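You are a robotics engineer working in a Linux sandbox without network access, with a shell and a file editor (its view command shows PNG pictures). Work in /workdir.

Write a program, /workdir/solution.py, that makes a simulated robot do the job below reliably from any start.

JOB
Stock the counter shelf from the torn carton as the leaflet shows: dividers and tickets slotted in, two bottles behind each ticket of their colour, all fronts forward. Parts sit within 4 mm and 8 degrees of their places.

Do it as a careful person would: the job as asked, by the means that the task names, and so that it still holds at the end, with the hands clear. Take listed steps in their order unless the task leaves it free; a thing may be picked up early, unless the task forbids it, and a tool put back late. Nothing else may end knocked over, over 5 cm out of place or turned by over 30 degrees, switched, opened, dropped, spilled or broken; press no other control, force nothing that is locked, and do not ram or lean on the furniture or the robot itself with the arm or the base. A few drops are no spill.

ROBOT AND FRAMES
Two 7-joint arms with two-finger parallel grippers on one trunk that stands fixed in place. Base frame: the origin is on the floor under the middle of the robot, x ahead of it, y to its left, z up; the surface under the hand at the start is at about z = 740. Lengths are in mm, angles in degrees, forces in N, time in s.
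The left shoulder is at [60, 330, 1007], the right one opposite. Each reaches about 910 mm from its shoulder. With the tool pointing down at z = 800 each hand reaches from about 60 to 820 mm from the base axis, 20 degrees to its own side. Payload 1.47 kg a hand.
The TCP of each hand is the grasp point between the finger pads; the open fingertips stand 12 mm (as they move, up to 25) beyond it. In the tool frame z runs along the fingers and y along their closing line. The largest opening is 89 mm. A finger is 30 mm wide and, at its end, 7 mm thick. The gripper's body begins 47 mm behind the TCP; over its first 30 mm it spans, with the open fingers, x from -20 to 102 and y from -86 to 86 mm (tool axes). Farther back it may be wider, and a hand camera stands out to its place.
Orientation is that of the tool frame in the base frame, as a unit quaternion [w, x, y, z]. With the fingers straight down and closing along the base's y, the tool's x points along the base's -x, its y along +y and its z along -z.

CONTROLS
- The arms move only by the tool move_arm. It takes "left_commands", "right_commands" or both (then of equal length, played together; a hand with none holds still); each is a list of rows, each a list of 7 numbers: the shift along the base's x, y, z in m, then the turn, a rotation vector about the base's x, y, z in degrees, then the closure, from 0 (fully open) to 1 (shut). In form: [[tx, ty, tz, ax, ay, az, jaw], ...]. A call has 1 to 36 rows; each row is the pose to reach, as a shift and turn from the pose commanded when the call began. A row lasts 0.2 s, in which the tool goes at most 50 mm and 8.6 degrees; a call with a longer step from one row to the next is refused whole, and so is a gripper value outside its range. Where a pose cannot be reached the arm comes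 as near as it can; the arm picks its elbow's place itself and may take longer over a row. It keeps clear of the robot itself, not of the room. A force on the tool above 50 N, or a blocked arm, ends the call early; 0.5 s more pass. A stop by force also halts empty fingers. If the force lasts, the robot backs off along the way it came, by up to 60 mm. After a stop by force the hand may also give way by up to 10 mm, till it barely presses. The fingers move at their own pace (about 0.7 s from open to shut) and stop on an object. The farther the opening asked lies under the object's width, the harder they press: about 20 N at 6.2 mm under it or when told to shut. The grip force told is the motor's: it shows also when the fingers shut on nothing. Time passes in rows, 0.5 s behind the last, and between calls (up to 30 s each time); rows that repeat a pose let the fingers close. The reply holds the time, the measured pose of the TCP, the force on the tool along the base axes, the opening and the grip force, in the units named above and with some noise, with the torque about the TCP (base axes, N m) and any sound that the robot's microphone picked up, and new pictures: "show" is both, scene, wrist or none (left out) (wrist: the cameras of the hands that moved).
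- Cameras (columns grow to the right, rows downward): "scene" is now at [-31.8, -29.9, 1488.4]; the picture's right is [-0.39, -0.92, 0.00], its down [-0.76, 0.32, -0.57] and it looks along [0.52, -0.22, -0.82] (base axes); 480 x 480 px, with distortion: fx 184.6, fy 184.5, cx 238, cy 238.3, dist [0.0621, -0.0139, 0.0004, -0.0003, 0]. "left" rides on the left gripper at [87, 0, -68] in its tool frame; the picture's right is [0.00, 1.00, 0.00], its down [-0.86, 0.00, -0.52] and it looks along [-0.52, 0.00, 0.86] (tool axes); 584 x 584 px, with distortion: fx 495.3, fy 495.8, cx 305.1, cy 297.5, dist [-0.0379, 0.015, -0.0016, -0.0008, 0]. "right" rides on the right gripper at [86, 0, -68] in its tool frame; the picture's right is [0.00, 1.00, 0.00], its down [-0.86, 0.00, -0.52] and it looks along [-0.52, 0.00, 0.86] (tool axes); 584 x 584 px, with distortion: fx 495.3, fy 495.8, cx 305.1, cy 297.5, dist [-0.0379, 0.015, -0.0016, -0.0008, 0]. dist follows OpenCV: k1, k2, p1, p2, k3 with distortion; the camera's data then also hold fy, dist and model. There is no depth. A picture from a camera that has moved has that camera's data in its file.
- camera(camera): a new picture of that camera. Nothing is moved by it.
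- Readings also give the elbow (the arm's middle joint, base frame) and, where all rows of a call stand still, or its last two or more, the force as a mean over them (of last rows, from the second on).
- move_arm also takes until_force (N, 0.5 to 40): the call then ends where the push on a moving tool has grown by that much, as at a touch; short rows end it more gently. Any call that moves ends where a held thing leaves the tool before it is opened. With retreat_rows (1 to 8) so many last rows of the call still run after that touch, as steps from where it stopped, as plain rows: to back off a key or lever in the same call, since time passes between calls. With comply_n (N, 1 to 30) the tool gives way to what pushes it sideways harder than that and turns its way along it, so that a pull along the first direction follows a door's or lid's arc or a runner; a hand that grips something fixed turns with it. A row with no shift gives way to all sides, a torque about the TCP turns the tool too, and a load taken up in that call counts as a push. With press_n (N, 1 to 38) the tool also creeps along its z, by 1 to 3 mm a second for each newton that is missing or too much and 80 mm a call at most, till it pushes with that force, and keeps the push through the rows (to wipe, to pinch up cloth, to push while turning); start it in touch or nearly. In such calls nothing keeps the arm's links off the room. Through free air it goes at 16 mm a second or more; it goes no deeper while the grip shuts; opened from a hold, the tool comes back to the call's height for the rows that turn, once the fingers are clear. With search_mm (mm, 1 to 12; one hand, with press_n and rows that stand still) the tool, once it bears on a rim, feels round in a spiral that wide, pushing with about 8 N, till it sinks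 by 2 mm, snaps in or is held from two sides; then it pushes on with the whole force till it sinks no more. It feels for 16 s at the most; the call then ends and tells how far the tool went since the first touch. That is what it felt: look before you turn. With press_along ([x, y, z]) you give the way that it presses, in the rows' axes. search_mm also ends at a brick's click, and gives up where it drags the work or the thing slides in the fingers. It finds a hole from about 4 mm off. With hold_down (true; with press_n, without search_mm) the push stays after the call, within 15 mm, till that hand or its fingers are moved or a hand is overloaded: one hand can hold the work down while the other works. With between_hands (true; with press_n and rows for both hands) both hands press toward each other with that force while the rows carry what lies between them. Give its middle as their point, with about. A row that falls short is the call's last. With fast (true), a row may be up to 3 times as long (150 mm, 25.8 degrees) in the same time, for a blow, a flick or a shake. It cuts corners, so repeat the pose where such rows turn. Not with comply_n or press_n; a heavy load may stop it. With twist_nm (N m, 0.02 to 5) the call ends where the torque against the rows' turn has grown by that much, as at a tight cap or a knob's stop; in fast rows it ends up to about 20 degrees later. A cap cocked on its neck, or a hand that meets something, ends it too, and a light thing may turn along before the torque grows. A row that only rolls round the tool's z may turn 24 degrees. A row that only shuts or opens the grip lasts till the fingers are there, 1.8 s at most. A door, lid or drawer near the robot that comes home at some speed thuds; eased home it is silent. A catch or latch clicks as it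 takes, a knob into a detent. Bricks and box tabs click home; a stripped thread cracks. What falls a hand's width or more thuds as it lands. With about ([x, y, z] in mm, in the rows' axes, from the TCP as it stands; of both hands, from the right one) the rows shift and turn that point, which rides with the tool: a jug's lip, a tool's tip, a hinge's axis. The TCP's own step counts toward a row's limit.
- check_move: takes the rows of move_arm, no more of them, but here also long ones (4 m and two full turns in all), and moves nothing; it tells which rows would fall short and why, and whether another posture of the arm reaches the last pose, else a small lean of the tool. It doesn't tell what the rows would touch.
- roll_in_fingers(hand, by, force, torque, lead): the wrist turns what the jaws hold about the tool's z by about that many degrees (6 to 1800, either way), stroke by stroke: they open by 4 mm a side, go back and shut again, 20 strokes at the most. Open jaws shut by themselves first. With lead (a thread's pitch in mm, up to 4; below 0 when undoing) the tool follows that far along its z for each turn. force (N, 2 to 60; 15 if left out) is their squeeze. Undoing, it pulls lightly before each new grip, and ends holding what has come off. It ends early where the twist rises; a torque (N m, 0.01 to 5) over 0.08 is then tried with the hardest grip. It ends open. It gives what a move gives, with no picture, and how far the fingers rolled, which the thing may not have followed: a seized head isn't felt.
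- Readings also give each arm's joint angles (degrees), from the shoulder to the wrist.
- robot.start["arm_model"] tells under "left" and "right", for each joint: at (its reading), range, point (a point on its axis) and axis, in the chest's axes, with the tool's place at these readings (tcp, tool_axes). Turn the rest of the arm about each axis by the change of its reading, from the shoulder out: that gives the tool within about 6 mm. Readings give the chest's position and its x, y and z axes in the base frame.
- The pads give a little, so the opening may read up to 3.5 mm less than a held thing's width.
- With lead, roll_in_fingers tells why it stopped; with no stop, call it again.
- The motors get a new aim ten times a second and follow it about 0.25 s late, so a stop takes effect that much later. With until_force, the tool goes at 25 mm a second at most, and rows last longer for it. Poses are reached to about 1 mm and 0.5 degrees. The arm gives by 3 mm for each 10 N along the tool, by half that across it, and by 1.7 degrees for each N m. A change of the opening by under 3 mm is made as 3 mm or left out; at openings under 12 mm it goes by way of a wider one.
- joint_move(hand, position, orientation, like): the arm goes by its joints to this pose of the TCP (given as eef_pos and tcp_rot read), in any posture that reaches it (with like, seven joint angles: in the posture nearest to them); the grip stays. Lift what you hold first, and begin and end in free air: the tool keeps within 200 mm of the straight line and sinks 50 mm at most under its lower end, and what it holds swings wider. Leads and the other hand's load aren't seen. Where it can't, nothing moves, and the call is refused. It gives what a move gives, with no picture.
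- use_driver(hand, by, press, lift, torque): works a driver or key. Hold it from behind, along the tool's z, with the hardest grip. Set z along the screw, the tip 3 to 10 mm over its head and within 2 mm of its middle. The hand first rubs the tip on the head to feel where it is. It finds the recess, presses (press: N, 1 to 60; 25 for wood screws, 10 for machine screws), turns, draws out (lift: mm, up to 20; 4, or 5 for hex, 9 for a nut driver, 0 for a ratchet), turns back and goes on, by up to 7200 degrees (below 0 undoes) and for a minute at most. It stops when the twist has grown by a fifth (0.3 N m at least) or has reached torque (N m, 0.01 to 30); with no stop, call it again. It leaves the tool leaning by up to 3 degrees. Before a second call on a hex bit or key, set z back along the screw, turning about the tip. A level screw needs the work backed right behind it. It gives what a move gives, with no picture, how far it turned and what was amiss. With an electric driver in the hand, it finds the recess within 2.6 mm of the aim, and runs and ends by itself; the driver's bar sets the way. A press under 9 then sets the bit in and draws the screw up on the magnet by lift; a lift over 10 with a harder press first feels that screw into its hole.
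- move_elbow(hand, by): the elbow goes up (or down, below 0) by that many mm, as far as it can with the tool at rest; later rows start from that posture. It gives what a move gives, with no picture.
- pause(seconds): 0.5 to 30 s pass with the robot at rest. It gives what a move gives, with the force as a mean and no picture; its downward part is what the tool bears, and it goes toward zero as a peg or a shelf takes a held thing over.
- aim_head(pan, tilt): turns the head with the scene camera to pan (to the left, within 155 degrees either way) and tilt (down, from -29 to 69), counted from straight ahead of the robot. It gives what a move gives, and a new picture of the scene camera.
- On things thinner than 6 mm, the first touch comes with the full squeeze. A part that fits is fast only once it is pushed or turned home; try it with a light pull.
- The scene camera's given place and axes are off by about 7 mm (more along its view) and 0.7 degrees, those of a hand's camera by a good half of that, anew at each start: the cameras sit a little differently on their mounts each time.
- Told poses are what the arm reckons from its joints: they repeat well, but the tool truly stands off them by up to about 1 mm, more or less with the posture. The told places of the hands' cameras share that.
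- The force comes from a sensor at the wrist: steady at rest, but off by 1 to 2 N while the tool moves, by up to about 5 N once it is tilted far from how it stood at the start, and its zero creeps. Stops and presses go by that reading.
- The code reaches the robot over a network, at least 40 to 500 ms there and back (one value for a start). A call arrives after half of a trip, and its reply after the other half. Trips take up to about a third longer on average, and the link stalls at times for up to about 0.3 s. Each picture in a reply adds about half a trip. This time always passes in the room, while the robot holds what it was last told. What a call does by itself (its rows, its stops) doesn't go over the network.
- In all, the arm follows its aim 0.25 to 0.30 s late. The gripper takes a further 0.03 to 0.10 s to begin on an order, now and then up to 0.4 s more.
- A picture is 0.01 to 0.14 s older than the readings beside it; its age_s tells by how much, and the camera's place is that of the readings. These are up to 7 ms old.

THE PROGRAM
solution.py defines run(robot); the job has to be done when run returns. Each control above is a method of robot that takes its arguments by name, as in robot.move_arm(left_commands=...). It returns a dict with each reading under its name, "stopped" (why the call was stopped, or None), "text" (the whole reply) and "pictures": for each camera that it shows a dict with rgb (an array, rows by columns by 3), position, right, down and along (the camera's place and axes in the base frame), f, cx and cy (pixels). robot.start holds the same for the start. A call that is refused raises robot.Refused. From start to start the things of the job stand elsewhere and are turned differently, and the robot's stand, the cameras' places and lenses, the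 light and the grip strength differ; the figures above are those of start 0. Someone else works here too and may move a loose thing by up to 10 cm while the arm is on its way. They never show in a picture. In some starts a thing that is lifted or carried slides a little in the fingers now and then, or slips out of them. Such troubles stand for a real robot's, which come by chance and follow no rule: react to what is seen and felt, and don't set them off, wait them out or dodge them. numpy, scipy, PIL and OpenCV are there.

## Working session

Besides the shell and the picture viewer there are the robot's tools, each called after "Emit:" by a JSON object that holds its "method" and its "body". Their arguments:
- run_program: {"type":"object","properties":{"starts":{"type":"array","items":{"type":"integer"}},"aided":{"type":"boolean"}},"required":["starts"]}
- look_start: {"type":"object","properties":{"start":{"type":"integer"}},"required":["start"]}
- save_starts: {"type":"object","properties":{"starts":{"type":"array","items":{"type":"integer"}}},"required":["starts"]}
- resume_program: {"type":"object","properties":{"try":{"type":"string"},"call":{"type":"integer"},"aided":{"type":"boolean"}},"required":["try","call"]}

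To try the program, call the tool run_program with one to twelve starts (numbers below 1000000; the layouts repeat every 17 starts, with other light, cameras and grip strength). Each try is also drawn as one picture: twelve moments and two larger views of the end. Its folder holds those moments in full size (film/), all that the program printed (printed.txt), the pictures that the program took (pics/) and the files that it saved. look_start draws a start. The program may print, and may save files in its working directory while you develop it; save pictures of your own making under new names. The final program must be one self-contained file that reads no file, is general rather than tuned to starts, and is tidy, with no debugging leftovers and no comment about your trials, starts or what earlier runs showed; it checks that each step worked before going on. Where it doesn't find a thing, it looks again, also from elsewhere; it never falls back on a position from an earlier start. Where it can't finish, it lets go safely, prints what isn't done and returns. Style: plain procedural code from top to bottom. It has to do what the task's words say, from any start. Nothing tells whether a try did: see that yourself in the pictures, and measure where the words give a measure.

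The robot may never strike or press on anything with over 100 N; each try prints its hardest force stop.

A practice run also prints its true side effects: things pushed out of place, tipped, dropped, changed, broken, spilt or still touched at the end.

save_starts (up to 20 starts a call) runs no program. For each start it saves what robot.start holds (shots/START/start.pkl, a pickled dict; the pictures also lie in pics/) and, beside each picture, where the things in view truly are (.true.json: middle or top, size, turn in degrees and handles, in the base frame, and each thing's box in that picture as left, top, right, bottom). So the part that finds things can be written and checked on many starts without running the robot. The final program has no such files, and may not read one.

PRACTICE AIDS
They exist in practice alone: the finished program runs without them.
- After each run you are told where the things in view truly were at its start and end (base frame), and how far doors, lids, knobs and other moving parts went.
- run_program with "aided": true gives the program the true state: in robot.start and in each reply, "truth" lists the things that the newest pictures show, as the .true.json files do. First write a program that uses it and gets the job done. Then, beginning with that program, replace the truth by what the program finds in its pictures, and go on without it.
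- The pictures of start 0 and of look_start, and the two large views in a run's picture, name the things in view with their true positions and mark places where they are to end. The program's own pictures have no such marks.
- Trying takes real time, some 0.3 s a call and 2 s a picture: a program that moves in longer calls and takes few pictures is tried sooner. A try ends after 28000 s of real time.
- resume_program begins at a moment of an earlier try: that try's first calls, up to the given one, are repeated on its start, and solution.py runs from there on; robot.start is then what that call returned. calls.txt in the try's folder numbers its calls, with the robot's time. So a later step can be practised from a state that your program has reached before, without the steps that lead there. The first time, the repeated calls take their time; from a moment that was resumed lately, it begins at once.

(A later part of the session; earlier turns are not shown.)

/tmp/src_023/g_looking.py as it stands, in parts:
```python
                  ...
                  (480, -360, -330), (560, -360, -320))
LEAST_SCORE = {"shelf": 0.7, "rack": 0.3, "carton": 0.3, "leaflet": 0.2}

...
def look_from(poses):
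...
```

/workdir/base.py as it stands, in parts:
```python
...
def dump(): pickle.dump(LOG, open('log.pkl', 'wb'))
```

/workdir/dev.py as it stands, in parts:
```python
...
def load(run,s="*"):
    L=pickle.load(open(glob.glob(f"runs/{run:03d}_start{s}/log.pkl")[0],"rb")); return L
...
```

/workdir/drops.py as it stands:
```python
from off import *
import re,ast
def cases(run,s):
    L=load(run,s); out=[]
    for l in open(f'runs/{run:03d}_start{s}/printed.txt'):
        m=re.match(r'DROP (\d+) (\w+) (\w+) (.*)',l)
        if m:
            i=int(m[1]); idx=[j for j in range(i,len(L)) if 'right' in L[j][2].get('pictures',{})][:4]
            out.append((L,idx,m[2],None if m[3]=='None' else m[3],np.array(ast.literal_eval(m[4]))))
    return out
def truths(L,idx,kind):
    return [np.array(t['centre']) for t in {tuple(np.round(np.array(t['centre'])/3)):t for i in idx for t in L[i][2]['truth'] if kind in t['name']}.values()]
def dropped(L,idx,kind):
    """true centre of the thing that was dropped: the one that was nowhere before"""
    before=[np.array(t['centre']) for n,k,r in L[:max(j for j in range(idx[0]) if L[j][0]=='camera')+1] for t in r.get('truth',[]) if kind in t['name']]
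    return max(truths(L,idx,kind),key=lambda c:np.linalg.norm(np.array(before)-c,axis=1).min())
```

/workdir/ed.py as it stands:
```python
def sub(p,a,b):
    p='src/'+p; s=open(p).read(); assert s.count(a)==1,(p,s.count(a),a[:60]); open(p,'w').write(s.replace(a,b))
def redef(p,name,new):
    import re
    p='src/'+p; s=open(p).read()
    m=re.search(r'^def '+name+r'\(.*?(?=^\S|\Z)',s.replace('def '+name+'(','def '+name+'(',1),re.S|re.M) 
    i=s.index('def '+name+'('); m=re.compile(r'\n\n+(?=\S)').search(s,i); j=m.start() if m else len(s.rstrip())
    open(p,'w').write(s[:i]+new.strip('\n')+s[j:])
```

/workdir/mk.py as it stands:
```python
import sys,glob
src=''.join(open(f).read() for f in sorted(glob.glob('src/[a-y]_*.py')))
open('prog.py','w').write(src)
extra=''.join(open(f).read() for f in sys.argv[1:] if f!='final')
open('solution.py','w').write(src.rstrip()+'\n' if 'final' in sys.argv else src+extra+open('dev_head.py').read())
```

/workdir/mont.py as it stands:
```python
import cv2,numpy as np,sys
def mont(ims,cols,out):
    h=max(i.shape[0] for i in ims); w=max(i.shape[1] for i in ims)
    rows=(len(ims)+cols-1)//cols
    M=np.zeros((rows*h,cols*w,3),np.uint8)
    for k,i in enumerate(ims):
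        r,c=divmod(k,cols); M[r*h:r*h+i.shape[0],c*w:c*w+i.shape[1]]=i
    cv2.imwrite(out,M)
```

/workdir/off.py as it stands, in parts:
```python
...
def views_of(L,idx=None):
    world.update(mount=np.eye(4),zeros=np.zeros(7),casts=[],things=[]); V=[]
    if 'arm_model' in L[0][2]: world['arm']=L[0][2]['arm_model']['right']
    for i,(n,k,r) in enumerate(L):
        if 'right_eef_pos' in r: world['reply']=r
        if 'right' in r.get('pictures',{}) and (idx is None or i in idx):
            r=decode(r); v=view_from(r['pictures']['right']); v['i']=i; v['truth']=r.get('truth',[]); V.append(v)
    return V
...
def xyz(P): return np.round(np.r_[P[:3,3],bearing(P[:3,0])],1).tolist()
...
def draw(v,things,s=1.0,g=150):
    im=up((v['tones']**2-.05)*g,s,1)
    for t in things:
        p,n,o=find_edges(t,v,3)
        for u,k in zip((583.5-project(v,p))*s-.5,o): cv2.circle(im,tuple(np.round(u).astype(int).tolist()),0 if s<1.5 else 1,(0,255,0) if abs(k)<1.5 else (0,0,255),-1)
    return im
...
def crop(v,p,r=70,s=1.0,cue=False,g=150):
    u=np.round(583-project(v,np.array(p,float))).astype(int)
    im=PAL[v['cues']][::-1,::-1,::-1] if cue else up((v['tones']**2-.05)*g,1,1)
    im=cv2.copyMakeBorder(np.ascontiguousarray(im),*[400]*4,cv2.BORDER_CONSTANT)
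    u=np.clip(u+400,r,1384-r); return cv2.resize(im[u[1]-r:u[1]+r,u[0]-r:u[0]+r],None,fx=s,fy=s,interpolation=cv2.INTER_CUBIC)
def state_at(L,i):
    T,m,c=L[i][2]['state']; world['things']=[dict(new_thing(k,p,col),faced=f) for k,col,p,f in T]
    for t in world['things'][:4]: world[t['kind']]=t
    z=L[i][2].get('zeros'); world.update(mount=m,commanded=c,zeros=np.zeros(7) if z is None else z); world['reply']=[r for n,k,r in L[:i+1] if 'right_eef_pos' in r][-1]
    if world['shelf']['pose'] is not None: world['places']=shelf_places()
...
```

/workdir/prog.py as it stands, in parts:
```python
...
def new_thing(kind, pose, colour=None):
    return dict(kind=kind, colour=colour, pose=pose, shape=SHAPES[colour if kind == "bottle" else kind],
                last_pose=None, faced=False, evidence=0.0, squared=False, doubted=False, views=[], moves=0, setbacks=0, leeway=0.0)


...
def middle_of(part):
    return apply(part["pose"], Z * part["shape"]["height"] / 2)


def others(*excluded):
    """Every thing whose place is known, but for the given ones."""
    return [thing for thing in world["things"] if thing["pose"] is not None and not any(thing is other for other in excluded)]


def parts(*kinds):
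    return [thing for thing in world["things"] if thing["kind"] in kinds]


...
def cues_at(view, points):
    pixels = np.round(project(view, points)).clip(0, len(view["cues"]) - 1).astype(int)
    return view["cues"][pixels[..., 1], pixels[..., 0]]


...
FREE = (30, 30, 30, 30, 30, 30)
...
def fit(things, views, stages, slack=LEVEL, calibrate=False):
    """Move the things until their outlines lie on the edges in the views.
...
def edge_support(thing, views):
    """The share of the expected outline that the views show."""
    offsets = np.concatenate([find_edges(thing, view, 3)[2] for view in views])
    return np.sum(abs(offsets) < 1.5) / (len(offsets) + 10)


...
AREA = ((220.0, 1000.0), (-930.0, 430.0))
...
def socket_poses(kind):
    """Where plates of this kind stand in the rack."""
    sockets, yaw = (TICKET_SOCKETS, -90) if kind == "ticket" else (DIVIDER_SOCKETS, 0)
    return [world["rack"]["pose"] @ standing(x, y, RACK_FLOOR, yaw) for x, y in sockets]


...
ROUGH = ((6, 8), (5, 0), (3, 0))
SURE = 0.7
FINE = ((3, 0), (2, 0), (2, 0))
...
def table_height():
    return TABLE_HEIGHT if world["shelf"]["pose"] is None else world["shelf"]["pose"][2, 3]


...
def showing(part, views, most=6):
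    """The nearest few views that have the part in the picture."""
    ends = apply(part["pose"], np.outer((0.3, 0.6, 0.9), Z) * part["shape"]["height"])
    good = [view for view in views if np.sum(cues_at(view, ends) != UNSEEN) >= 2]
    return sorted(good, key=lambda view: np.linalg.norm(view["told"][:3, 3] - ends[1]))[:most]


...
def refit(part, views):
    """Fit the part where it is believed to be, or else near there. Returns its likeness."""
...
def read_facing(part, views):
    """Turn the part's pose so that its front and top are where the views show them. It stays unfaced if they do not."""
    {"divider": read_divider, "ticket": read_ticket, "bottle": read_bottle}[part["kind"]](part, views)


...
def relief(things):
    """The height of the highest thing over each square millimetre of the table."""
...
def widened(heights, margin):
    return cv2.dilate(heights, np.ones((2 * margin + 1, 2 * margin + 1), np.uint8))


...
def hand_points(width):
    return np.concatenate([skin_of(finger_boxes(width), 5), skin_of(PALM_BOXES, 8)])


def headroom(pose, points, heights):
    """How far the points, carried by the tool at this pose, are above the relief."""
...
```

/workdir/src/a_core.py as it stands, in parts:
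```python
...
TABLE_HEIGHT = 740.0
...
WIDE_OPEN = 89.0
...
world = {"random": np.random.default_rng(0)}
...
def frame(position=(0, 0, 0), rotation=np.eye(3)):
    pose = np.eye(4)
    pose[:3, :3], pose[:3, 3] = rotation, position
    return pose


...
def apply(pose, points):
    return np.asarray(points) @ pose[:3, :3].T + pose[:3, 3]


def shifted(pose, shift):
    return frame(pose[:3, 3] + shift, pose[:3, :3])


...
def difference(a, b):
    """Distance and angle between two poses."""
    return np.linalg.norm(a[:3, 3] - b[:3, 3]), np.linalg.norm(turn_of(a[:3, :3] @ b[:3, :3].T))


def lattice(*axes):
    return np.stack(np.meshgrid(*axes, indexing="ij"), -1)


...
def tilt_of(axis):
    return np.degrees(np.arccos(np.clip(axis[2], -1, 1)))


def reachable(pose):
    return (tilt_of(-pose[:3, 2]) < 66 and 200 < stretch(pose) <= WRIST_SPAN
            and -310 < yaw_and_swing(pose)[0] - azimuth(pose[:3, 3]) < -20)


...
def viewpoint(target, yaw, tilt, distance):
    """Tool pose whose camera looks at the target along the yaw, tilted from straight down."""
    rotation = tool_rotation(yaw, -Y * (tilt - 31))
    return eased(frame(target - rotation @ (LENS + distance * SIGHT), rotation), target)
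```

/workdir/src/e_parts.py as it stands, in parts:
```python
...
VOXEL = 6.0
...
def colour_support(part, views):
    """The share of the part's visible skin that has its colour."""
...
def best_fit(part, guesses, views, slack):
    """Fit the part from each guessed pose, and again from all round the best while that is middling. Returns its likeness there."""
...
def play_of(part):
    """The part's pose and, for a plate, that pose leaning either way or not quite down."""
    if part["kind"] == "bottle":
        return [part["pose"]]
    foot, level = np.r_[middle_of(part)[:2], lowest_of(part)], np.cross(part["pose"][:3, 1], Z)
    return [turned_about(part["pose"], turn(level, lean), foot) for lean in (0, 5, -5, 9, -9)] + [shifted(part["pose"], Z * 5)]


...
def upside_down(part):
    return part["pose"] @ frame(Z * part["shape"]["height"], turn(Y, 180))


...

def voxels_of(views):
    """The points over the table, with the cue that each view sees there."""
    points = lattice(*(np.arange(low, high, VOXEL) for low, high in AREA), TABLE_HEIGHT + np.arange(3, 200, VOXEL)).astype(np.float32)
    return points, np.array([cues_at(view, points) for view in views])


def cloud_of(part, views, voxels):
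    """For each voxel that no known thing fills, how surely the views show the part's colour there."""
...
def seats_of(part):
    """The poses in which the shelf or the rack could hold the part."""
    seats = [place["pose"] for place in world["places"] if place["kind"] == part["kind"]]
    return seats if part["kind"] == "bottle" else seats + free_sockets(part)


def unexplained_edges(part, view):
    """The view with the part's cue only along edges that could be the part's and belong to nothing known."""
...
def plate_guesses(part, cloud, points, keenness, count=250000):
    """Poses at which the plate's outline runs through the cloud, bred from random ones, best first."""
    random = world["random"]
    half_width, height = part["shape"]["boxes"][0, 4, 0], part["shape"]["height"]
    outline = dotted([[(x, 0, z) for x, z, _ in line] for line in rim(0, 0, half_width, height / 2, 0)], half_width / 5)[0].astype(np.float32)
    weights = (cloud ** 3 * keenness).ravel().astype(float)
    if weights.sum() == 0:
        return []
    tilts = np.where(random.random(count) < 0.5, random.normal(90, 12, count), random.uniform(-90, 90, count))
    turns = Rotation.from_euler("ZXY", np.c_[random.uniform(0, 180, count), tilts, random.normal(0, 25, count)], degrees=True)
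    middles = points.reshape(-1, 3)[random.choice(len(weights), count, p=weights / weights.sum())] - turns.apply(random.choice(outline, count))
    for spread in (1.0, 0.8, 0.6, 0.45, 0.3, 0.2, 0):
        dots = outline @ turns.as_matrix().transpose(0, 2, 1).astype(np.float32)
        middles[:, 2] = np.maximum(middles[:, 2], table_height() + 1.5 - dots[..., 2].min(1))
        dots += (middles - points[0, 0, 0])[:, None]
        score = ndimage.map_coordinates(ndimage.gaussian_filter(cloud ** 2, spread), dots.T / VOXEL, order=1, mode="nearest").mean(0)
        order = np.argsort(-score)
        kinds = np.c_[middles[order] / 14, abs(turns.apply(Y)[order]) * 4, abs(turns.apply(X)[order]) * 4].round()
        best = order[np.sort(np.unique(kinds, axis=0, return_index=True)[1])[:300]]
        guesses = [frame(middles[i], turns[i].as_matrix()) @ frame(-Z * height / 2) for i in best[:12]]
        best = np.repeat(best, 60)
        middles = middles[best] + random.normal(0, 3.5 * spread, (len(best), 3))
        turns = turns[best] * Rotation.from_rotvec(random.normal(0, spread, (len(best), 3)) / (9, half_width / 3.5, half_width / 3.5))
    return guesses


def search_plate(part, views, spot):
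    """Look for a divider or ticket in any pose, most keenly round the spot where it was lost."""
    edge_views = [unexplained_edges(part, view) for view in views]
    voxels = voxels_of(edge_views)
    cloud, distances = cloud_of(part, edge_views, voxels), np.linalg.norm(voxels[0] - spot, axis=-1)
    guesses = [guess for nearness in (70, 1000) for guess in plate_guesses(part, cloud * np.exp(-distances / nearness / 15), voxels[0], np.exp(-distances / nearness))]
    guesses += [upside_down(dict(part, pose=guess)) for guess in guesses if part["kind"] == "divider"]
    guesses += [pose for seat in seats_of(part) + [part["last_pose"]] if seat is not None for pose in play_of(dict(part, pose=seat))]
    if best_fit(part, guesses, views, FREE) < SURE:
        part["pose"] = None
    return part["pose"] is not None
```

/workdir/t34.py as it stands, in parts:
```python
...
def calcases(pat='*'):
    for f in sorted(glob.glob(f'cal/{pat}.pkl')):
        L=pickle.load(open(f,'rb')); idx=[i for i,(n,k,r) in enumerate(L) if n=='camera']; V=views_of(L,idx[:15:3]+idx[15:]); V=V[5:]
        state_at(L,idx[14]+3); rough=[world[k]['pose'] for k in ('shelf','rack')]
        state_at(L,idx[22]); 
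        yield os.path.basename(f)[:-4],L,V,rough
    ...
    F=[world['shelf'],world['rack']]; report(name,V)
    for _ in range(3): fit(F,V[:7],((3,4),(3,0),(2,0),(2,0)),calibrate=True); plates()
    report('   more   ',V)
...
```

```bash
cd /workdir && cat ed.py && python3 - <<'EOF'
from ed import *
redef('g_looking.py','calibrate','''def fit_stands(views):
    """Fit shelf and rack together with the camera's seat and the joints' zeros. Their parallel edges can be mistaken, so each is also tried shifted."""
    stands = [world["shelf"], world["rack"]]
    for stages in (((4, 14), (4, 8)), ROUGH[1:] + FINE, FINE * 2, FINE * 2):
        fill_rack()
        fit(stands, views, stages, calibrate=True)
        for stand in stands:
            tried = []
            for stand["pose"] in [shifted(stand["pose"], shift) for shift in (0, 5 * X, -5 * X, 5 * Y, -5 * Y)]:
                fill_rack()
                fit([stand], views, FINE)
                tried.append((edge_support(stand, views), stand["pose"]))
            stand["pose"] = max(tried, key=lambda entry: entry[0])[1]
    fill_rack()


def calibrate():
    """Look at shelf and rack from close by, in many postures of the arm, and fit them. Returns the views, or None on a poor fit."""
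    views = []
    for aside in (0, -25):
        poses = [viewpoint(apply(world[kind]["pose"], Z * 35), yaw + aside, tilt, 290 + 2 * tilt) for kind, yaw, tilt in CLOSE_LOOKS]
        heights = np.maximum(widened(relief(others()), 30), table_height() + 145)
        views += look_from([pose for pose in poses if reachable(pose) and headroom(pose, hand_points(WIDE_OPEN), heights) > 20])
        fit_stands(views)
        support = min(edge_support(world[kind], views) for kind in ("shelf", "rack"))
        print("CAL", len(views), round(support, 2), world["zeros"].round(2), world["shelf"]["pose"][:3, 3].round(1), world["rack"]["pose"][:3, 3].round(1))
        if support > 0.8:
            break
    return views if support > SURE else None
''')
sub('g_looking.py','''def fit_stands(views):''','''def fill_rack():
    """Take the dividers and tickets to stand in the rack's sockets."""
    for plate, pose in zip(parts("divider") + parts("ticket"), socket_poses("divider") + socket_poses("ticket")):
        plate["pose"] = pose


def fit_stands(views):''')
sub('g_looking.py','''LEAST_SCORE =''','''# Close looks at the fixtures (kind, yaw, tilt).
CLOSE_LOOKS = (("shelf", -275, 52), ("shelf", -240, 25), ("shelf", -170, 31), ("shelf", -130, 52), ("shelf", -90, 25), ("shelf", -50, 52),
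               ("shelf", -25, 31), ("rack", -10, 52), ("rack", -10, 25), ("rack", -60, 52), ("rack", -90, 25), ("rack", -130, 52),
               ("rack", -170, 31), ("rack", -240, 31))
LEAST_SCORE =''')
EOF
python3 mk.py && cat > t39.py <<'EOF'
from t34 import *
for name,L,V,rough in calcases(*sys.argv[1:]):
    print(name,xyz(world['shelf']['pose']),xyz(world['leaflet']['pose']))
    for b in parts('bottle'): b['pose']=None
    heights = np.maximum(widened(relief(others()), 30), table_height() + 145)
    for aside in (0,-25):
        o=[]
        for kind,yaw,tilt in CLOSE_LOOKS:
            p=viewpoint(apply(world[kind]["pose"], Z * 35), yaw + aside, tilt, 290 + 2 * tilt)
            o.append('%s%d/%d'%('' if reachable(p) else 'X',headroom(p, hand_points(WIDE_OPEN), heights).clip(-999),tilt_of(-p[:3,2])))
        print('  ',*o)
EOF
python3 t39.py '02[34]*'
```

```text
def sub(p,a,b):
    p='src/'+p; s=open(p).read(); assert s.count(a)==1,(p,s.count(a),a[:60]); open(p,'w').write(s.replace(a,b))
def redef(p,name,new):
    import re
    p='src/'+p; s=open(p).read()
    m=re.search(r'^def '+name+r'\(.*?(?=^\S|\Z)',s.replace('def '+name+'(','def '+name+'(',1),re.S|re.M) 
    i=s.index('def '+name+'('); m=re.compile(r'\n\n+(?=\S)').search(s,i); j=m.start() if m else len(s.rstrip())
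    open(p,'w').write(s[:i]+new.strip('\n')+s[j:])
023_start100 [564.0, -250.6, 740.0, -0.0] [808.0, -226.0, 740.0, -3.0]
   83/21 109/6 112/0 116/11 109/6 83/21 112/0 84/21 109/6 87/19 109/6 158/13 118/8 112/0
   83/21 109/6 112/0 138/4 109/6 83/21 112/0 84/21 109/6 112/16 110/8 160/13 113/6 112/0
023_start101 [565.6, -300.1, 740.1, 0.1] [776.0, -250.0, 740.0, -1.5]
   83/21 109/6 112/0 109/13 109/6 83/21 112/0 83/21 108/6 85/20 108/6 153/11 117/6 112/0
   83/21 109/6 112/0 133/6 109/6 83/21 112/0 83/21 108/6 106/15 108/6 160/10 113/4 112/0
023_start102 [615.8, -299.5, 740.0, -0.0] [840.0, -302.0, 740.0, -9.0]
   83/21 109/6 112/0 119/11 109/6 83/21 112/0 84/21 109/6 84/20 108/8 154/15 121/11 111/1
   83/21 109/6 112/0 143/6 109/6 83/21 112/0 84/21 109/6 105/17 110/9 165/15 114/9 112/0
023_start103 [565.7, -249.2, 740.2, 0.1] [820.0, -194.0, 740.0, -1.5]
   83/21 109/6 112/0 116/11 109/6 83/21 112/0 83/21 109/6 87/19 109/7 158/13 118/9 112/0
   83/21 109/6 112/0 139/4 109/6 83/21 112/0 83/21 109/6 112/16 110/8 160/14 113/6 112/0
023_start104 [616.8, -300.0, 740.1, 0.1] [856.0, -314.0, 740.0, 3.0]
   83/21 109/6 112/0 119/11 109/6 83/21 112/0 84/21 109/6 84/20 108/8 155/15 121/11 112/1
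   83/21 109/6 112/0 144/6 109/6 83/21 112/0 84/21 109/6 105/17 110/10 165/15 115/9 113/0
023_start105 [564.5, -251.5, 740.0, 0.0] [796.0, -234.0, 740.0, -1.5]
   83/21 109/6 112/0 116/11 109/6 83/21 112/0 83/21 108/6 87/19 108/6 158/13 118/8 112/0
   83/21 109/6 112/0 138/4 109/6 83/21 112/0 83/21 108/6 112/16 109/8 160/13 113/6 112/0
024_start107 [566.5, -249.4, 740.1, 0.1] [804.0, -242.0, 740.0, 3.0]
   83/21 109/6 112/0 116/11 109/6 83/21 112/0 83/21 109/6 87/19 109/7 158/13 118/9 112/0
   83/21 109/6 112/0 139/4 109/6 83/21 112/0 83/21 109/6 112/16 110/8 160/14 113/6 112/0
024_start108 [564.6, -250.0, 740.0, 0.1] [808.0, -310.0, 740.0, 3.0]
   83/21 109/6 112/0 116/11 109/6 83/21 112/0 83/21 109/6 87/19 109/7 158/13 118/8 112/0
   83/21 109/6 112/0 138/4 109/6 83/21 112/0 83/21 109/6 112/16 110/8 160/13 113/6 112/0
024_start109 [615.7, -149.4, 739.9, 0.1] [860.0, -122.0, 740.0, -4.5]
   83/21 109/6 115/2 138/9 109/6 83/21 112/0 83/21 97/6 85/23 103/17 162/23 116/19 101/8
   83/21 109/6 113/1 157/7 109/6 83/21 112/0 76/21 97/9 115/23 109/20 159/24 107/17 104/4
024_start110 [615.7, -250.0, 740.1, 0.0] [772.0, -178.0, 740.0, -12.0]
   83/21 109/6 112/0 125/10 109/6 83/21 112/0 83/21 108/5 84/20 107/10 158/18 120/14 109/3
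   83/21 109/6 112/0 148/5 109/6 83/21 112/0 83/21 106/5 110/19 110/13 163/17 113/11 112/0
024_start111 [615.2, -249.0, 740.1, 0.1] [820.0, -150.0, 740.0, -1.5]
   83/21 109/6 112/0 125/10 109/6 83/21 112/0 84/21 108/5 84/20 107/10 158/18 120/14 109/3
   83/21 109/6 112/0 148/5 109/6 83/21 112/0 84/21 106/5 110/19 110/13 164/18 113/11 112/0
024_start112 [614.0, -295.4, 739.9, -0.0] [860.0, -290.0, 740.0, 6.0]
   83/21 109/6 112/0 119/11 109/6 83/21 112/0 83/21 108/6 83/20 108/7 154/15 120/10 111/1
   83/21 109/6 112/0 144/6 109/6 83/21 112/0 83/21 108/6 105/17 109/9 164/15 114/9 112/0
024_start120 [565.5, -248.7, 740.1, 0.0] [820.0, -186.0, 740.0, -1.5]
   83/21 109/6 112/0 116/11 109/6 83/21 112/0 84/21 109/6 87/19 109/7 158/13 119/9 112/0
   83/21 109/6 112/0 139/4 109/6 83/21 112/0 84/21 109/6 113/16 110/8 160/14 113/6 112/0
```

```bash
cd /workdir && python3 - <<'EOF'
from ed import *
sub('g_looking.py','tilt, 290 + 2 * tilt)','tilt, 295 + tilt)')
redef('e_parts.py','voxels_of','''def voxels_of(views):
    """The points over the table up to a little beyond the rack, with the cue that each view sees there."""
    points = lattice(np.arange(*AREA[0], VOXEL), np.arange(AREA[1][0], world["rack"]["pose"][1, 3] + 250, VOXEL),
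                     TABLE_HEIGHT + np.arange(3, 200, VOXEL)).astype(np.float32)
    return points, np.array([[cues_at(view, slab) for slab in points] for view in views])
''')
sub('e_parts.py','''        dots = outline @ turns.as_matrix().transpose(0, 2, 1).astype(np.float32)
        middles[:, 2] = np.maximum(middles[:, 2], table_height() + 1.5 - dots[..., 2].min(1))
        dots += (middles - points[0, 0, 0])[:, None]
        score = ndimage.map_coordinates(ndimage.gaussian_filter(cloud ** 2, spread), dots.T / VOXEL, order=1, mode="nearest").mean(0)
''','''        axes, blurred = turns.as_matrix(), ndimage.gaussian_filter(cloud ** 2, spread)
        middles[:, 2] = np.maximum(middles[:, 2], table_height() + 1.5 + abs(axes[:, 2]) @ (half_width, 0, height / 2))
        score = sum(ndimage.map_coordinates(blurred, (middles + axes @ dot - points[0, 0, 0]).T / VOXEL, order=1, mode="nearest") for dot in outline)
''')
sub('e_parts.py','half_width / 5)[0].astype(np.float32)','half_width / 5)[0]')
sub('e_parts.py','abs(turns.apply(Y)[order]) * 4, abs(turns.apply(X)[order]) * 4]','abs(axes[order, :, 1]) * 4, abs(axes[order, :, 0]) * 4]')
sub('e_parts.py','frame(middles[i], turns[i].as_matrix())','frame(middles[i], axes[i])')
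redef('e_parts.py','search_plate','''def search_plate(part, views, spot):
    """Look for a divider or ticket: in the seats and where it was, else in any pose, most keenly round the spot where it was lost."""
    guesses = [pose for seat in seats_of(part) + [part["last_pose"]] if seat is not None for pose in play_of(dict(part, pose=seat))]
    if best_fit(part, guesses, views, FREE) > 0.8:
        return
    guesses = [part["pose"]]
    edge_views = [unexplained_edges(part, view) for view in views]
    voxels = voxels_of(edge_views)
    cloud, distances = cloud_of(part, edge_views, voxels), np.linalg.norm(voxels[0] - spot, axis=-1)
    for nearness in (70, 1000):
        guesses += plate_guesses(part, cloud * np.exp(-distances / nearness / 15), voxels[0], np.exp(-distances / nearness))
    guesses += [upside_down(dict(part, pose=guess)) for guess in guesses if part["kind"] == "divider"]
    if best_fit(part, guesses, views, FREE) < SURE:
        part["pose"] = None
''')
EOF
python3 mk.py; grep -n "search_plate" *.py | grep -v "^prog\|^solution" | head; cat drops2.py | head -60; cat t26.py
```

```text
t9.py:9:        search_plate(part,V,np.r_[spot[:2],770]) and (refit(part,V),read_facing(part,V))
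from off import *
import re
def episodes(run,s):
    txt=open(f'runs/{run:03d}_start{s}/printed.txt').read(); L=load(run,s); idx=[i for i,(n,k,r) in enumerate(L) if n=='camera']
    ends=[int(m[1]) for m in re.finditer(r'#(\d+) [^\n]*\n(?:(?!  #)[^\n]*\n)*?STOCK',txt)]
    out=[]
    for e in ends:
        c=[i for i in idx if i<=e+1]
        # the overview has 15 views at hand height 1150
        high=[k for k,i in enumerate(c) if abs(L[i][2]['pictures']['right']['position'][2]-1225)<45]
        k=max(k for k in high if all(k-j in high for j in range(13)))
        out.append(c[k-18:k+1])
    return L,out
def prepare(L,idx):
    V=views_of(L,idx); state_at(L,idx[-1]); fit_carton(V)
    T=list({tuple(t['centre']):t for v in V for t in v['truth'] if 'shampoo' in t['name']}.values())
    for p in parts('bottle'):
        if p['pose'] is not None and min(np.linalg.norm(t['centre']-middle_of(p)) for t in T)>6: p['pose']=None
    miss=[t for t in T if not any(p['pose'] is not None and np.linalg.norm(t['centre']-middle_of(p))<6 for p in parts('bottle'))]
    return V,miss
if __name__=='__main__':
    import sys
    for a in sys.argv[1:]:
        run,s,*ns=map(int,a.split(':')); L,E=episodes(run,s)
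        for n in ns:
            V,miss=prepare(L,E[n]); lost=[p for p in parts('bottle') if p['pose'] is None]; t=time.time(); find_bottles(V)
            print(run,s,n,'TRUE',[(t['centre'],t['tilt']) for t in miss],'FOUND',[(p['colour'],None if p['pose'] is None else (middle_of(p).round().tolist(),round(tilt_of(p['pose'][:3,2])),round(float(likeness(p,showing(p,V))),2))) for p in lost],round(time.time()-t),flush=True)
from t14 import *
for run,s,i,col,c,hd,edge in ((17,9,277,'black',(704,-411,767),-166,1),(17,9,298,'pink',(575,-785,756),-37,0),(17,9,367,'blue',(706,-580,761),-73,0),(17,9,220,'yellow',(782,-194,756),85,0),(17,9,220,'yellow',(717,-220,767),-85,1),(17,9,367,'blue',(922,-641,756),-147,0)):
    L=load(run,s); state_at(L,i); fit_c(L); cmd=world['commanded'][:3,3]; part=min([p for p in parts('bottle') if p['pose'] is not None],key=lambda p:np.linalg.norm(middle_of(p)-cmd))
    part['pose']=frame(c,turn(Z,hd)@turn(Y,90)@turn(Z,0 if edge else 90))@frame(-Z*67.5); out=[]
    for k in range(3):
        t=time.time(); w=drag_plan(part)
        if not w: out.append('none'); break
        part['pose']=shifted(part['pose'],w[1]); out.append((w[1][:2].round().tolist(),round(tilt_of(-w[0][:3,2])),round(time.time()-t)))
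        if plan_for(part,lying_goals(part),False): out.append('OK'); break
    print(c,out,xyz(world['shelf']['pose']),xyz(world['carton']['pose']),xyz(world['leaflet']['pose']))
```

```bash
cd /workdir && cat t9.py; cat dev.py | head -40; ls; for d in runs/024_start1*; do echo $d $(grep -c "STOCK" $d/printed.txt) $(ls $d | tr '\n' ' '); done
```

```text
from drops import *
import sys,pickle
res={};ims=[]
for run,s in [(18,1),(18,5),(18,10)]:
    found=[]
    for n,(L,idx,kind,col,spot) in enumerate(cases(run,s)):
        V=views_of(L,idx); state_at(L,idx[0]); world['things']+=found
        part=new_thing(kind,None,col); c=dropped(L,idx,kind); t=time.time()
        search_plate(part,V,np.r_[spot[:2],770]) and (refit(part,V),read_facing(part,V))
        if part['pose'] is None: print(s,n,kind,col,c.round(),'NOT FOUND',round(time.time()-t)); continue
        sc=likeness(part,showing(part,V)); found.append(part); res[run,s,n]=part['pose']
        print(s,n,kind,col,c.round(),round(sc,2),(middle_of(part)-c).round(1),'tilt from flat',round(tilt_of(abs(part['pose'][:3,1]))),part["faced"],part["pose"][2,:3].round(1) if part["pose"] is not None else 0,round(time.time()-t))
pickle.dump(res,open('found.pkl','wb'))
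import numpy as np, cv2, pickle, glob
from mont import mont
def load(run,s="*"):
    L=pickle.load(open(glob.glob(f"runs/{run:03d}_start{s}/log.pkl")[0],"rb")); return L
def decode(rep):
    r=dict(rep); r['pictures']={k:{**p,'rgb':cv2.imdecode(p['rgb'],1)} for k,p in rep.get('pictures',{}).items()}; return r
def pics(L): return [decode(r) for n,k,r in L if 'right' in r.get('pictures',{})]
def up(rgb,s=1.0,g=1.3):
    im=np.clip(rgb[::-1,::-1,::-1].astype(np.float32)*g,0,255).astype(np.uint8)
    return cv2.resize(im,None,fx=s,fy=s,interpolation=cv2.INTER_CUBIC if s>1 else cv2.INTER_AREA)
base.py
cal
cal5.pkl
col.py
dev.py
dev_head.py
drops.py
drops2.py
e1.py
ed.py
ev.py
ev.sh
exp1.py
exp2.py
exp3.py
exp4.py
exp5.py
exp_motion.py
f2.py
f3.py
f4.py
faces.pkl
faces.py
fitmodel.py
found.pkl
lay.py
lib.py
m4.pkl
m4b.pkl
mk.py
mkcal.py
mkres.py
mktick.py
mont.py
off.py
p.prof
pics
prog.py
runs
sh.sh
shapefit.py
shapes.pkl
shots
solution.py
src
start0
t1.py
t10.py
t11.py
t12.py
t13.py
t14.py
t15.py
t16.py
t17.py
t18.py
t19.py
t2.py
t20.py
t21.py
t22.py
t23.py
t24.py
t25.py
t26.py
t27.py
t28.py
t29.py
t3.py
t30.py
t31.py
t32.py
t33.py
t34.py
t35.py
t36.py
t37.py
t38.py
t39.py
t4.py
t5.py
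t6.py
t7.py
t8.py
t9.py
v
runs/024_start106 0 pics printed.txt solution.py
runs/024_start107 1 calls.txt film film.png log.pkl pics printed.txt solution.py
runs/024_start108 0 calls.txt film film.png log.pkl pics printed.txt solution.py
runs/024_start109 0 calls.txt film film.png log.pkl pics printed.txt solution.py
runs/024_start110 8 calls.txt film film.png log.pkl pics printed.txt solution.py
runs/024_start111 0 calls.txt film film.png log.pkl pics printed.txt solution.py
runs/024_start112 1 calls.txt film film.png log.pkl pics printed.txt solution.py
runs/024_start113 0 pics printed.txt solution.py
runs/024_start114 0 calls.txt film film.png pics printed.txt solution.py
runs/024_start115 0 pics printed.txt solution.py
runs/024_start116 0 pics printed.txt solution.py
runs/024_start120 1 calls.txt film film.png log.pkl pics printed.txt solution.py
```

```bash
cd /workdir && cat drops.py && python3 - <<'EOF'
import re
s=open('t9.py').read()
s=s.replace("search_plate(part,V,np.r_[spot[:2],770]) and (refit(part,V),read_facing(part,V))","search_plate(part,V,np.r_[spot[:2],770]); part['pose'] is not None and (refit(part,V),read_facing(part,V))")
s=s.replace("pickle.dump(res,open('found.pkl','wb'))","import resource; print('RSS',resource.getrusage(0).ru_maxrss/1000)")
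s=s.replace("[(18,1),(18,5),(18,10)]","[(18,int(a)) for a in sys.argv[1:]]")
open('t9.py','w').write(s)
EOF
(timeout 550 python3 t9.py 1 > /tmp/a.txt 2>&1 & timeout 550 python3 t9.py 5 10 > /tmp/b.txt 2>&1; wait; cat /tmp/a.txt /tmp/b.txt)
```

```text
from off import *
import re,ast
def cases(run,s):
    L=load(run,s); out=[]
    for l in open(f'runs/{run:03d}_start{s}/printed.txt'):
        m=re.match(r'DROP (\d+) (\w+) (\w+) (.*)',l)
        if m:
            i=int(m[1]); idx=[j for j in range(i,len(L)) if 'right' in L[j][2].get('pictures',{})][:4]
            out.append((L,idx,m[2],None if m[3]=='None' else m[3],np.array(ast.literal_eval(m[4]))))
    return out
def truths(L,idx,kind):
    return [np.array(t['centre']) for t in {tuple(np.round(np.array(t['centre'])/3)):t for i in idx for t in L[i][2]['truth'] if kind in t['name']}.values()]
def dropped(L,idx,kind):
    """true centre of the thing that was dropped: the one that was nowhere before"""
    before=[np.array(t['centre']) for n,k,r in L[:max(j for j in range(idx[0]) if L[j][0]=='camera')+1] for t in r.get('truth',[]) if kind in t['name']]
    return max(truths(L,idx,kind),key=lambda c:np.linalg.norm(np.array(before)-c,axis=1).min())
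1 0 divider None [458.   9. 748.] 0.93 [0.  1.4 0.4] tilt from flat 5 True [0.1 1.  0.1] 7
1 1 divider None [405. -61. 769.] 0.87 [ 0.6  1.4 -0.1] tilt from flat 90 True [-0. -0.  1.] 6
1 2 divider None [ 294. -119.  769.] 0.74 [294.1 181.9  36.3] tilt from flat 89 True [ 0. -0.  1.] 1
1 3 ticket pink [482.  26. 754.] NOT FOUND 6
1 4 ticket yellow [658. -22. 769.] 0.93 [-0.5  2.1  0.4] tilt from flat 81 False [-0.   0.1  1. ] 0
1 5 ticket blue [ 401. -191.  766.] 0.95 [0.2 1.3 0.4] tilt from flat 90 True [ 1. -0. -0.] 6
1 6 ticket black [608. -21. 769.] 0.9 [-0.5  1.6  0.1] tilt from flat 82 False [0.  0.1 1. ] 1
RSS 320.732
5 0 divider None [520.  60. 762.] 0.95 [-0.4  1.4  0.9] tilt from flat 0 True [-0.  1.  0.] 7
5 1 divider None [462.  46. 756.] 0.94 [-0.3  1.  -0.4] tilt from flat 11 True [-0.2  1.   0. ] 7
5 2 divider None [ 331. -211.  769.] 0.85 [-1.6  0.8  0. ] tilt from flat 90 True [-0.  0.  1.] 7
5 3 ticket pink [ 447. -172.  742.] 0.92 [-0.6  1.8  2. ] tilt from flat 4 True [ 0.  -1.   0.1] 6
5 4 ticket yellow [660. -33. 780.] 0.91 [-0.6  1.5 -0. ] tilt from flat 90 True [-0.9 -0.   0.4] 6
5 5 ticket blue [ 339. -135.  742.] 0.97 [-1.   1.3 -0.1] tilt from flat 0 False [0. 1. 0.] 6
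5 6 ticket black [540. -37. 757.] NOT FOUND 7
10 0 divider None [498. -37. 747.] 0.93 [0.4 0.9 0.7] tilt from flat 5 True [0.1 1.  0.1] 7
10 1 divider None [414. -18. 746.] 0.96 [-0.4  1.   0.7] tilt from flat 4 True [-0.1  1.   0. ] 7
10 2 divider None [567.  67. 762.] 0.97 [0.5 1.  0.5] tilt from flat 0 True [-0.  1. -0.] 6
10 3 ticket pink [ 539. -193.  787.] 0.94 [0.1 0.8 0.5] tilt from flat 90 True [-0.3 -0.   1. ] 1
10 4 ticket yellow [ 498. -239.  742.] 0.96 [-0.6  0.8  0.2] tilt from flat 0 True [ 0. -1. -0.] 6
10 5 ticket blue [558. -72. 769.] 0.91 [-0.5  0.9  0.3] tilt from flat 81 False [-0.   0.2  1. ] 1
10 6 ticket black [660. -71. 775.] 0.89 [ 0.4  0.4 -0. ] tilt from flat 88 False [-0.2  0.   1. ] 1
RSS 338.828
```

```bash
cd /workdir && python3 -c "
import pickle
print(sorted(pickle.load(open('found.pkl','rb'))))"
cat > t40.py <<'EOF'
from drops import *
import pickle
F=pickle.load(open('found.pkl','rb')); ims=[]
for run,s,n in ((18,1,2),(18,1,3),(18,5,6)):
    L,idx,kind,col,spot=cases(run,s)[n]; V=views_of(L,idx); state_at(L,idx[0])
    for k,(_,_,kk,cc,_) in enumerate(cases(run,s)[:n]):
        if (run,s,k) in F: world['things'].append(new_thing(kk,F[run,s,k],cc))
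    part=new_thing(kind,None,col); c=dropped(L,idx,kind)
    guesses = [pose for seat in seats_of(part) for pose in play_of(dict(part, pose=seat))]
    sc=best_fit(part,guesses,V,FREE); print(sc,middle_of(part).round(),c,len(showing(part,V)))
    if n==2: ims+=[crop(dict(v),middle_of(part),140,1.0) for v in V[:0]]+[cv2.resize(draw(v,[part],1.0),(400,400)) for v in V]
    else: ims+=[crop(v,c,80,2.5) for v in V]
cv2.imwrite('v/a.png',np.vstack([np.hstack(ims[k:k+4]) for k in range(0,12,4)]))
EOF
python3 t40.py
```

```text
[(18, 1, 0), (18, 1, 1), (18, 1, 2), (18, 1, 4), (18, 1, 5), (18, 1, 6), (18, 5, 0), (18, 5, 1), (18, 5, 2), (18, 5, 3), (18, 5, 4), (18, 5, 5), (18, 5, 6), (18, 10, 0), (18, 10, 1), (18, 10, 2), (18, 10, 3), (18, 10, 4), (18, 10, 5), (18, 10, 6)]
0.6919431279620853 [573.  67. 797.] [ 294. -119.  769.] 2
0.0 [ 487. -139.  759.] [482.  26. 754.] 4
0.477124183006536 [564. -18. 784.] [540. -37. 757.] 4
```

View /workdir/v/a.png

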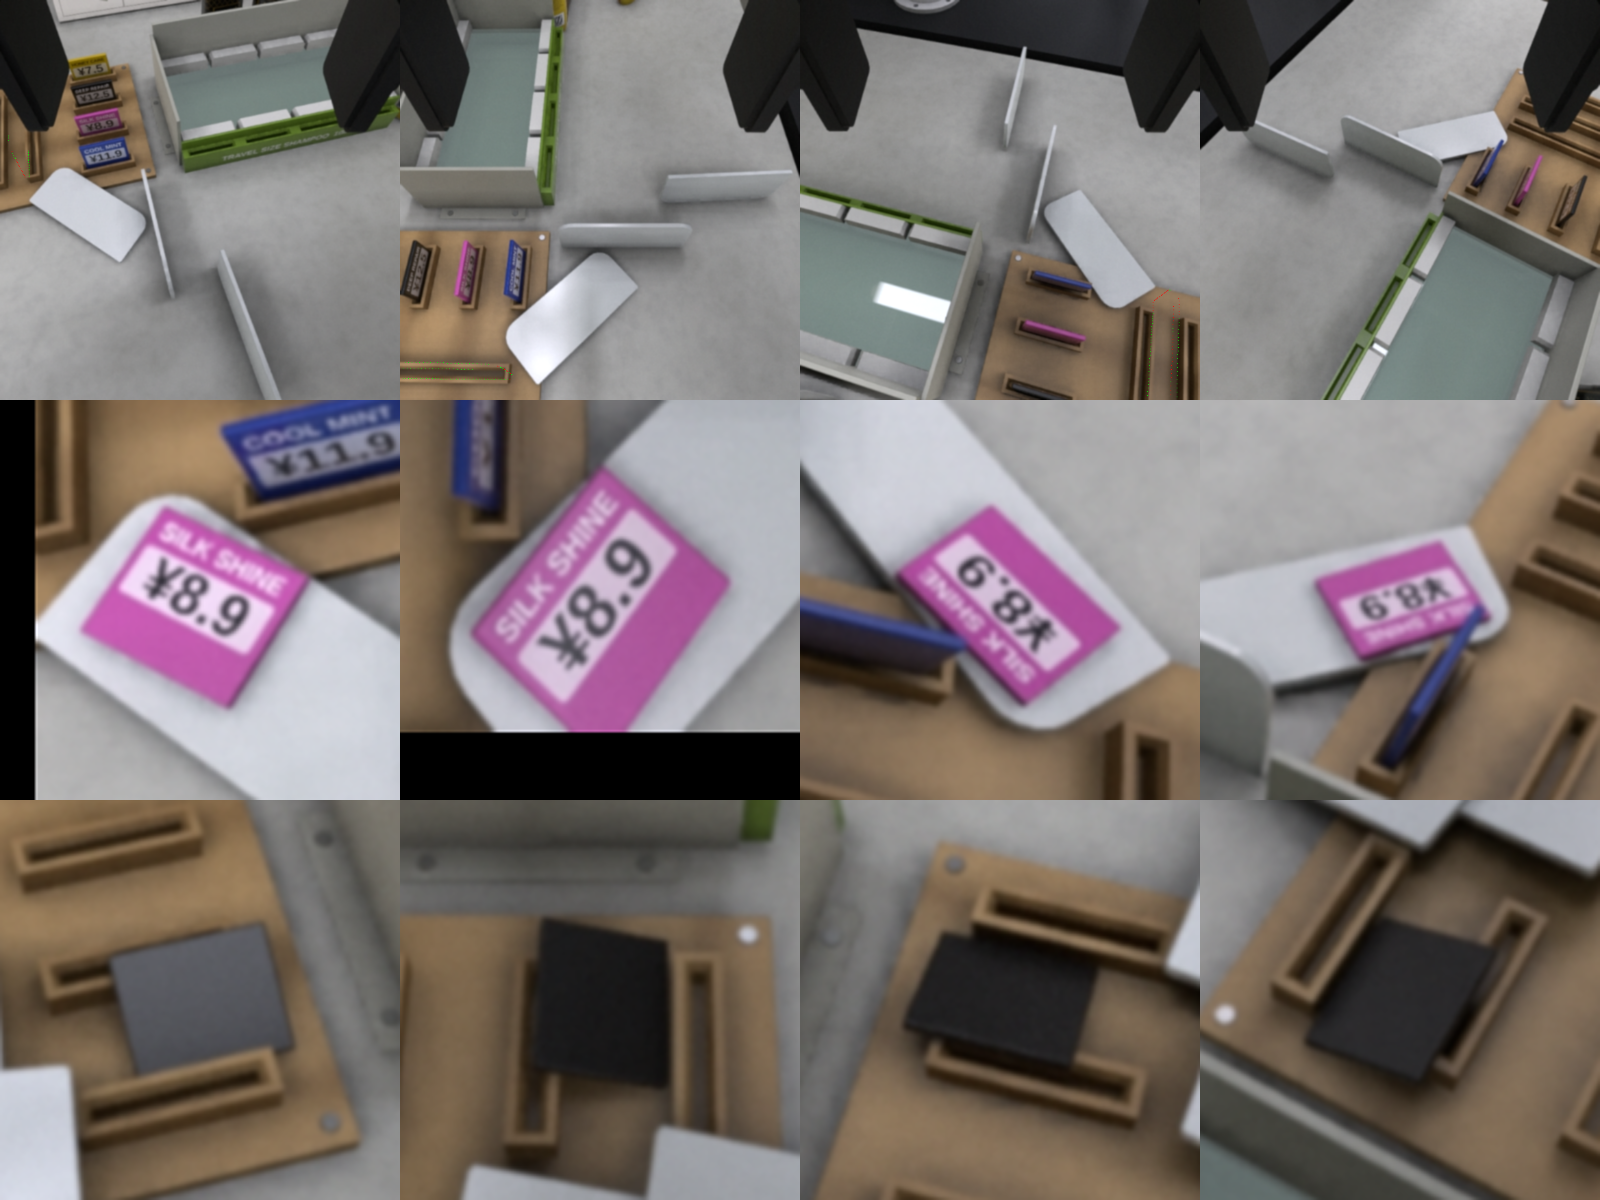

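```bash
cd /workdir && python3 - <<'EOF'
from ed import *
sub('e_parts.py','''    guesses = [pose for seat in seats_of(part) + [part["last_pose"]] if seat is not None for pose in play_of(dict(part, pose=seat))]
    if best_fit(part, guesses, views, FREE) > 0.8:
        return
''','''    seats = [seat for seat in seats_of(part) + [part["last_pose"]] if seat is not None]
    score = best_fit(part, [pose for seat in seats for pose in play_of(dict(part, pose=seat))], views, FREE)
    if score > 0.8 and min(difference(seat, part["pose"])[0] for seat in seats) < 10:
        return
''')
EOF
python3 mk.py; cat > t40.py <<'EOF'
from drops import *
import pickle
F=pickle.load(open('found.pkl','rb')); ims=[]
for run,s,n in ((18,5,6),):
    L,idx,kind,col,spot=cases(run,s)[n]; V=views_of(L,idx); state_at(L,idx[0])
    for k,(_,_,kk,cc,_) in enumerate(cases(run,s)[:n]):
        if (run,s,k) in F: world['things'].append(new_thing(kk,F[run,s,k],cc))
    part=new_thing(kind,F[run,s,n],col); c=dropped(L,idx,kind)
    print(best_fit(part,[part['pose']],V,FREE),middle_of(part),c,[round(edge_support(part,[v]),2) for v in V],colour_support(part,V)); true=part['pose']
    E=[unexplained_edges(part,v) for v in V]; vox=voxels_of(E); cloud=cloud_of(part,E,vox); d=np.linalg.norm(vox[0]-np.r_[spot[:2],770],axis=-1)
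    for near in (70,1000):
        G=plate_guesses(part,cloud*np.exp(-d/near/15),vox[0],np.exp(-d/near))
        print([(np.round(np.linalg.norm(apply(g,Z*21)-c)),round(tilt_of(Z*abs(g[:3,1]@true[:3,1])))) for g in G])
    ims+=[crop(v,c,80,2.5,cue=True) for v in V]+[crop(v,c,80,2.5,cue=True) for v in E]
cv2.imwrite('v/a.png',np.vstack([np.hstack(ims[k:k+4]) for k in range(0,8,4)]))
EOF
python3 t40.py
```

```text
0.6241830065359477 [539.05948208 -36.18637329 761.57156082] [540. -37. 757.] [np.float64(0.74), np.float64(0.44), np.float64(0.64), np.float64(0.45)] 0.7653061224489796
[(np.float64(5.0), 6), (np.float64(5.0), 8), (np.float64(7.0), 13), (np.float64(6.0), 7), (np.float64(6.0), 5), (np.float64(5.0), 5), (np.float64(7.0), 6), (np.float64(6.0), 8), (np.float64(5.0), 7), (np.float64(6.0), 8), (np.float64(7.0), 6), (np.float64(6.0), 7)]
[(np.float64(5.0), 6), (np.float64(4.0), 8), (np.float64(6.0), 9), (np.float64(5.0), 7), (np.float64(6.0), 6), (np.float64(6.0), 6), (np.float64(5.0), 6), (np.float64(6.0), 8), (np.float64(6.0), 11), (np.float64(6.0), 8), (np.float64(7.0), 6), (np.float64(7.0), 9)]
```

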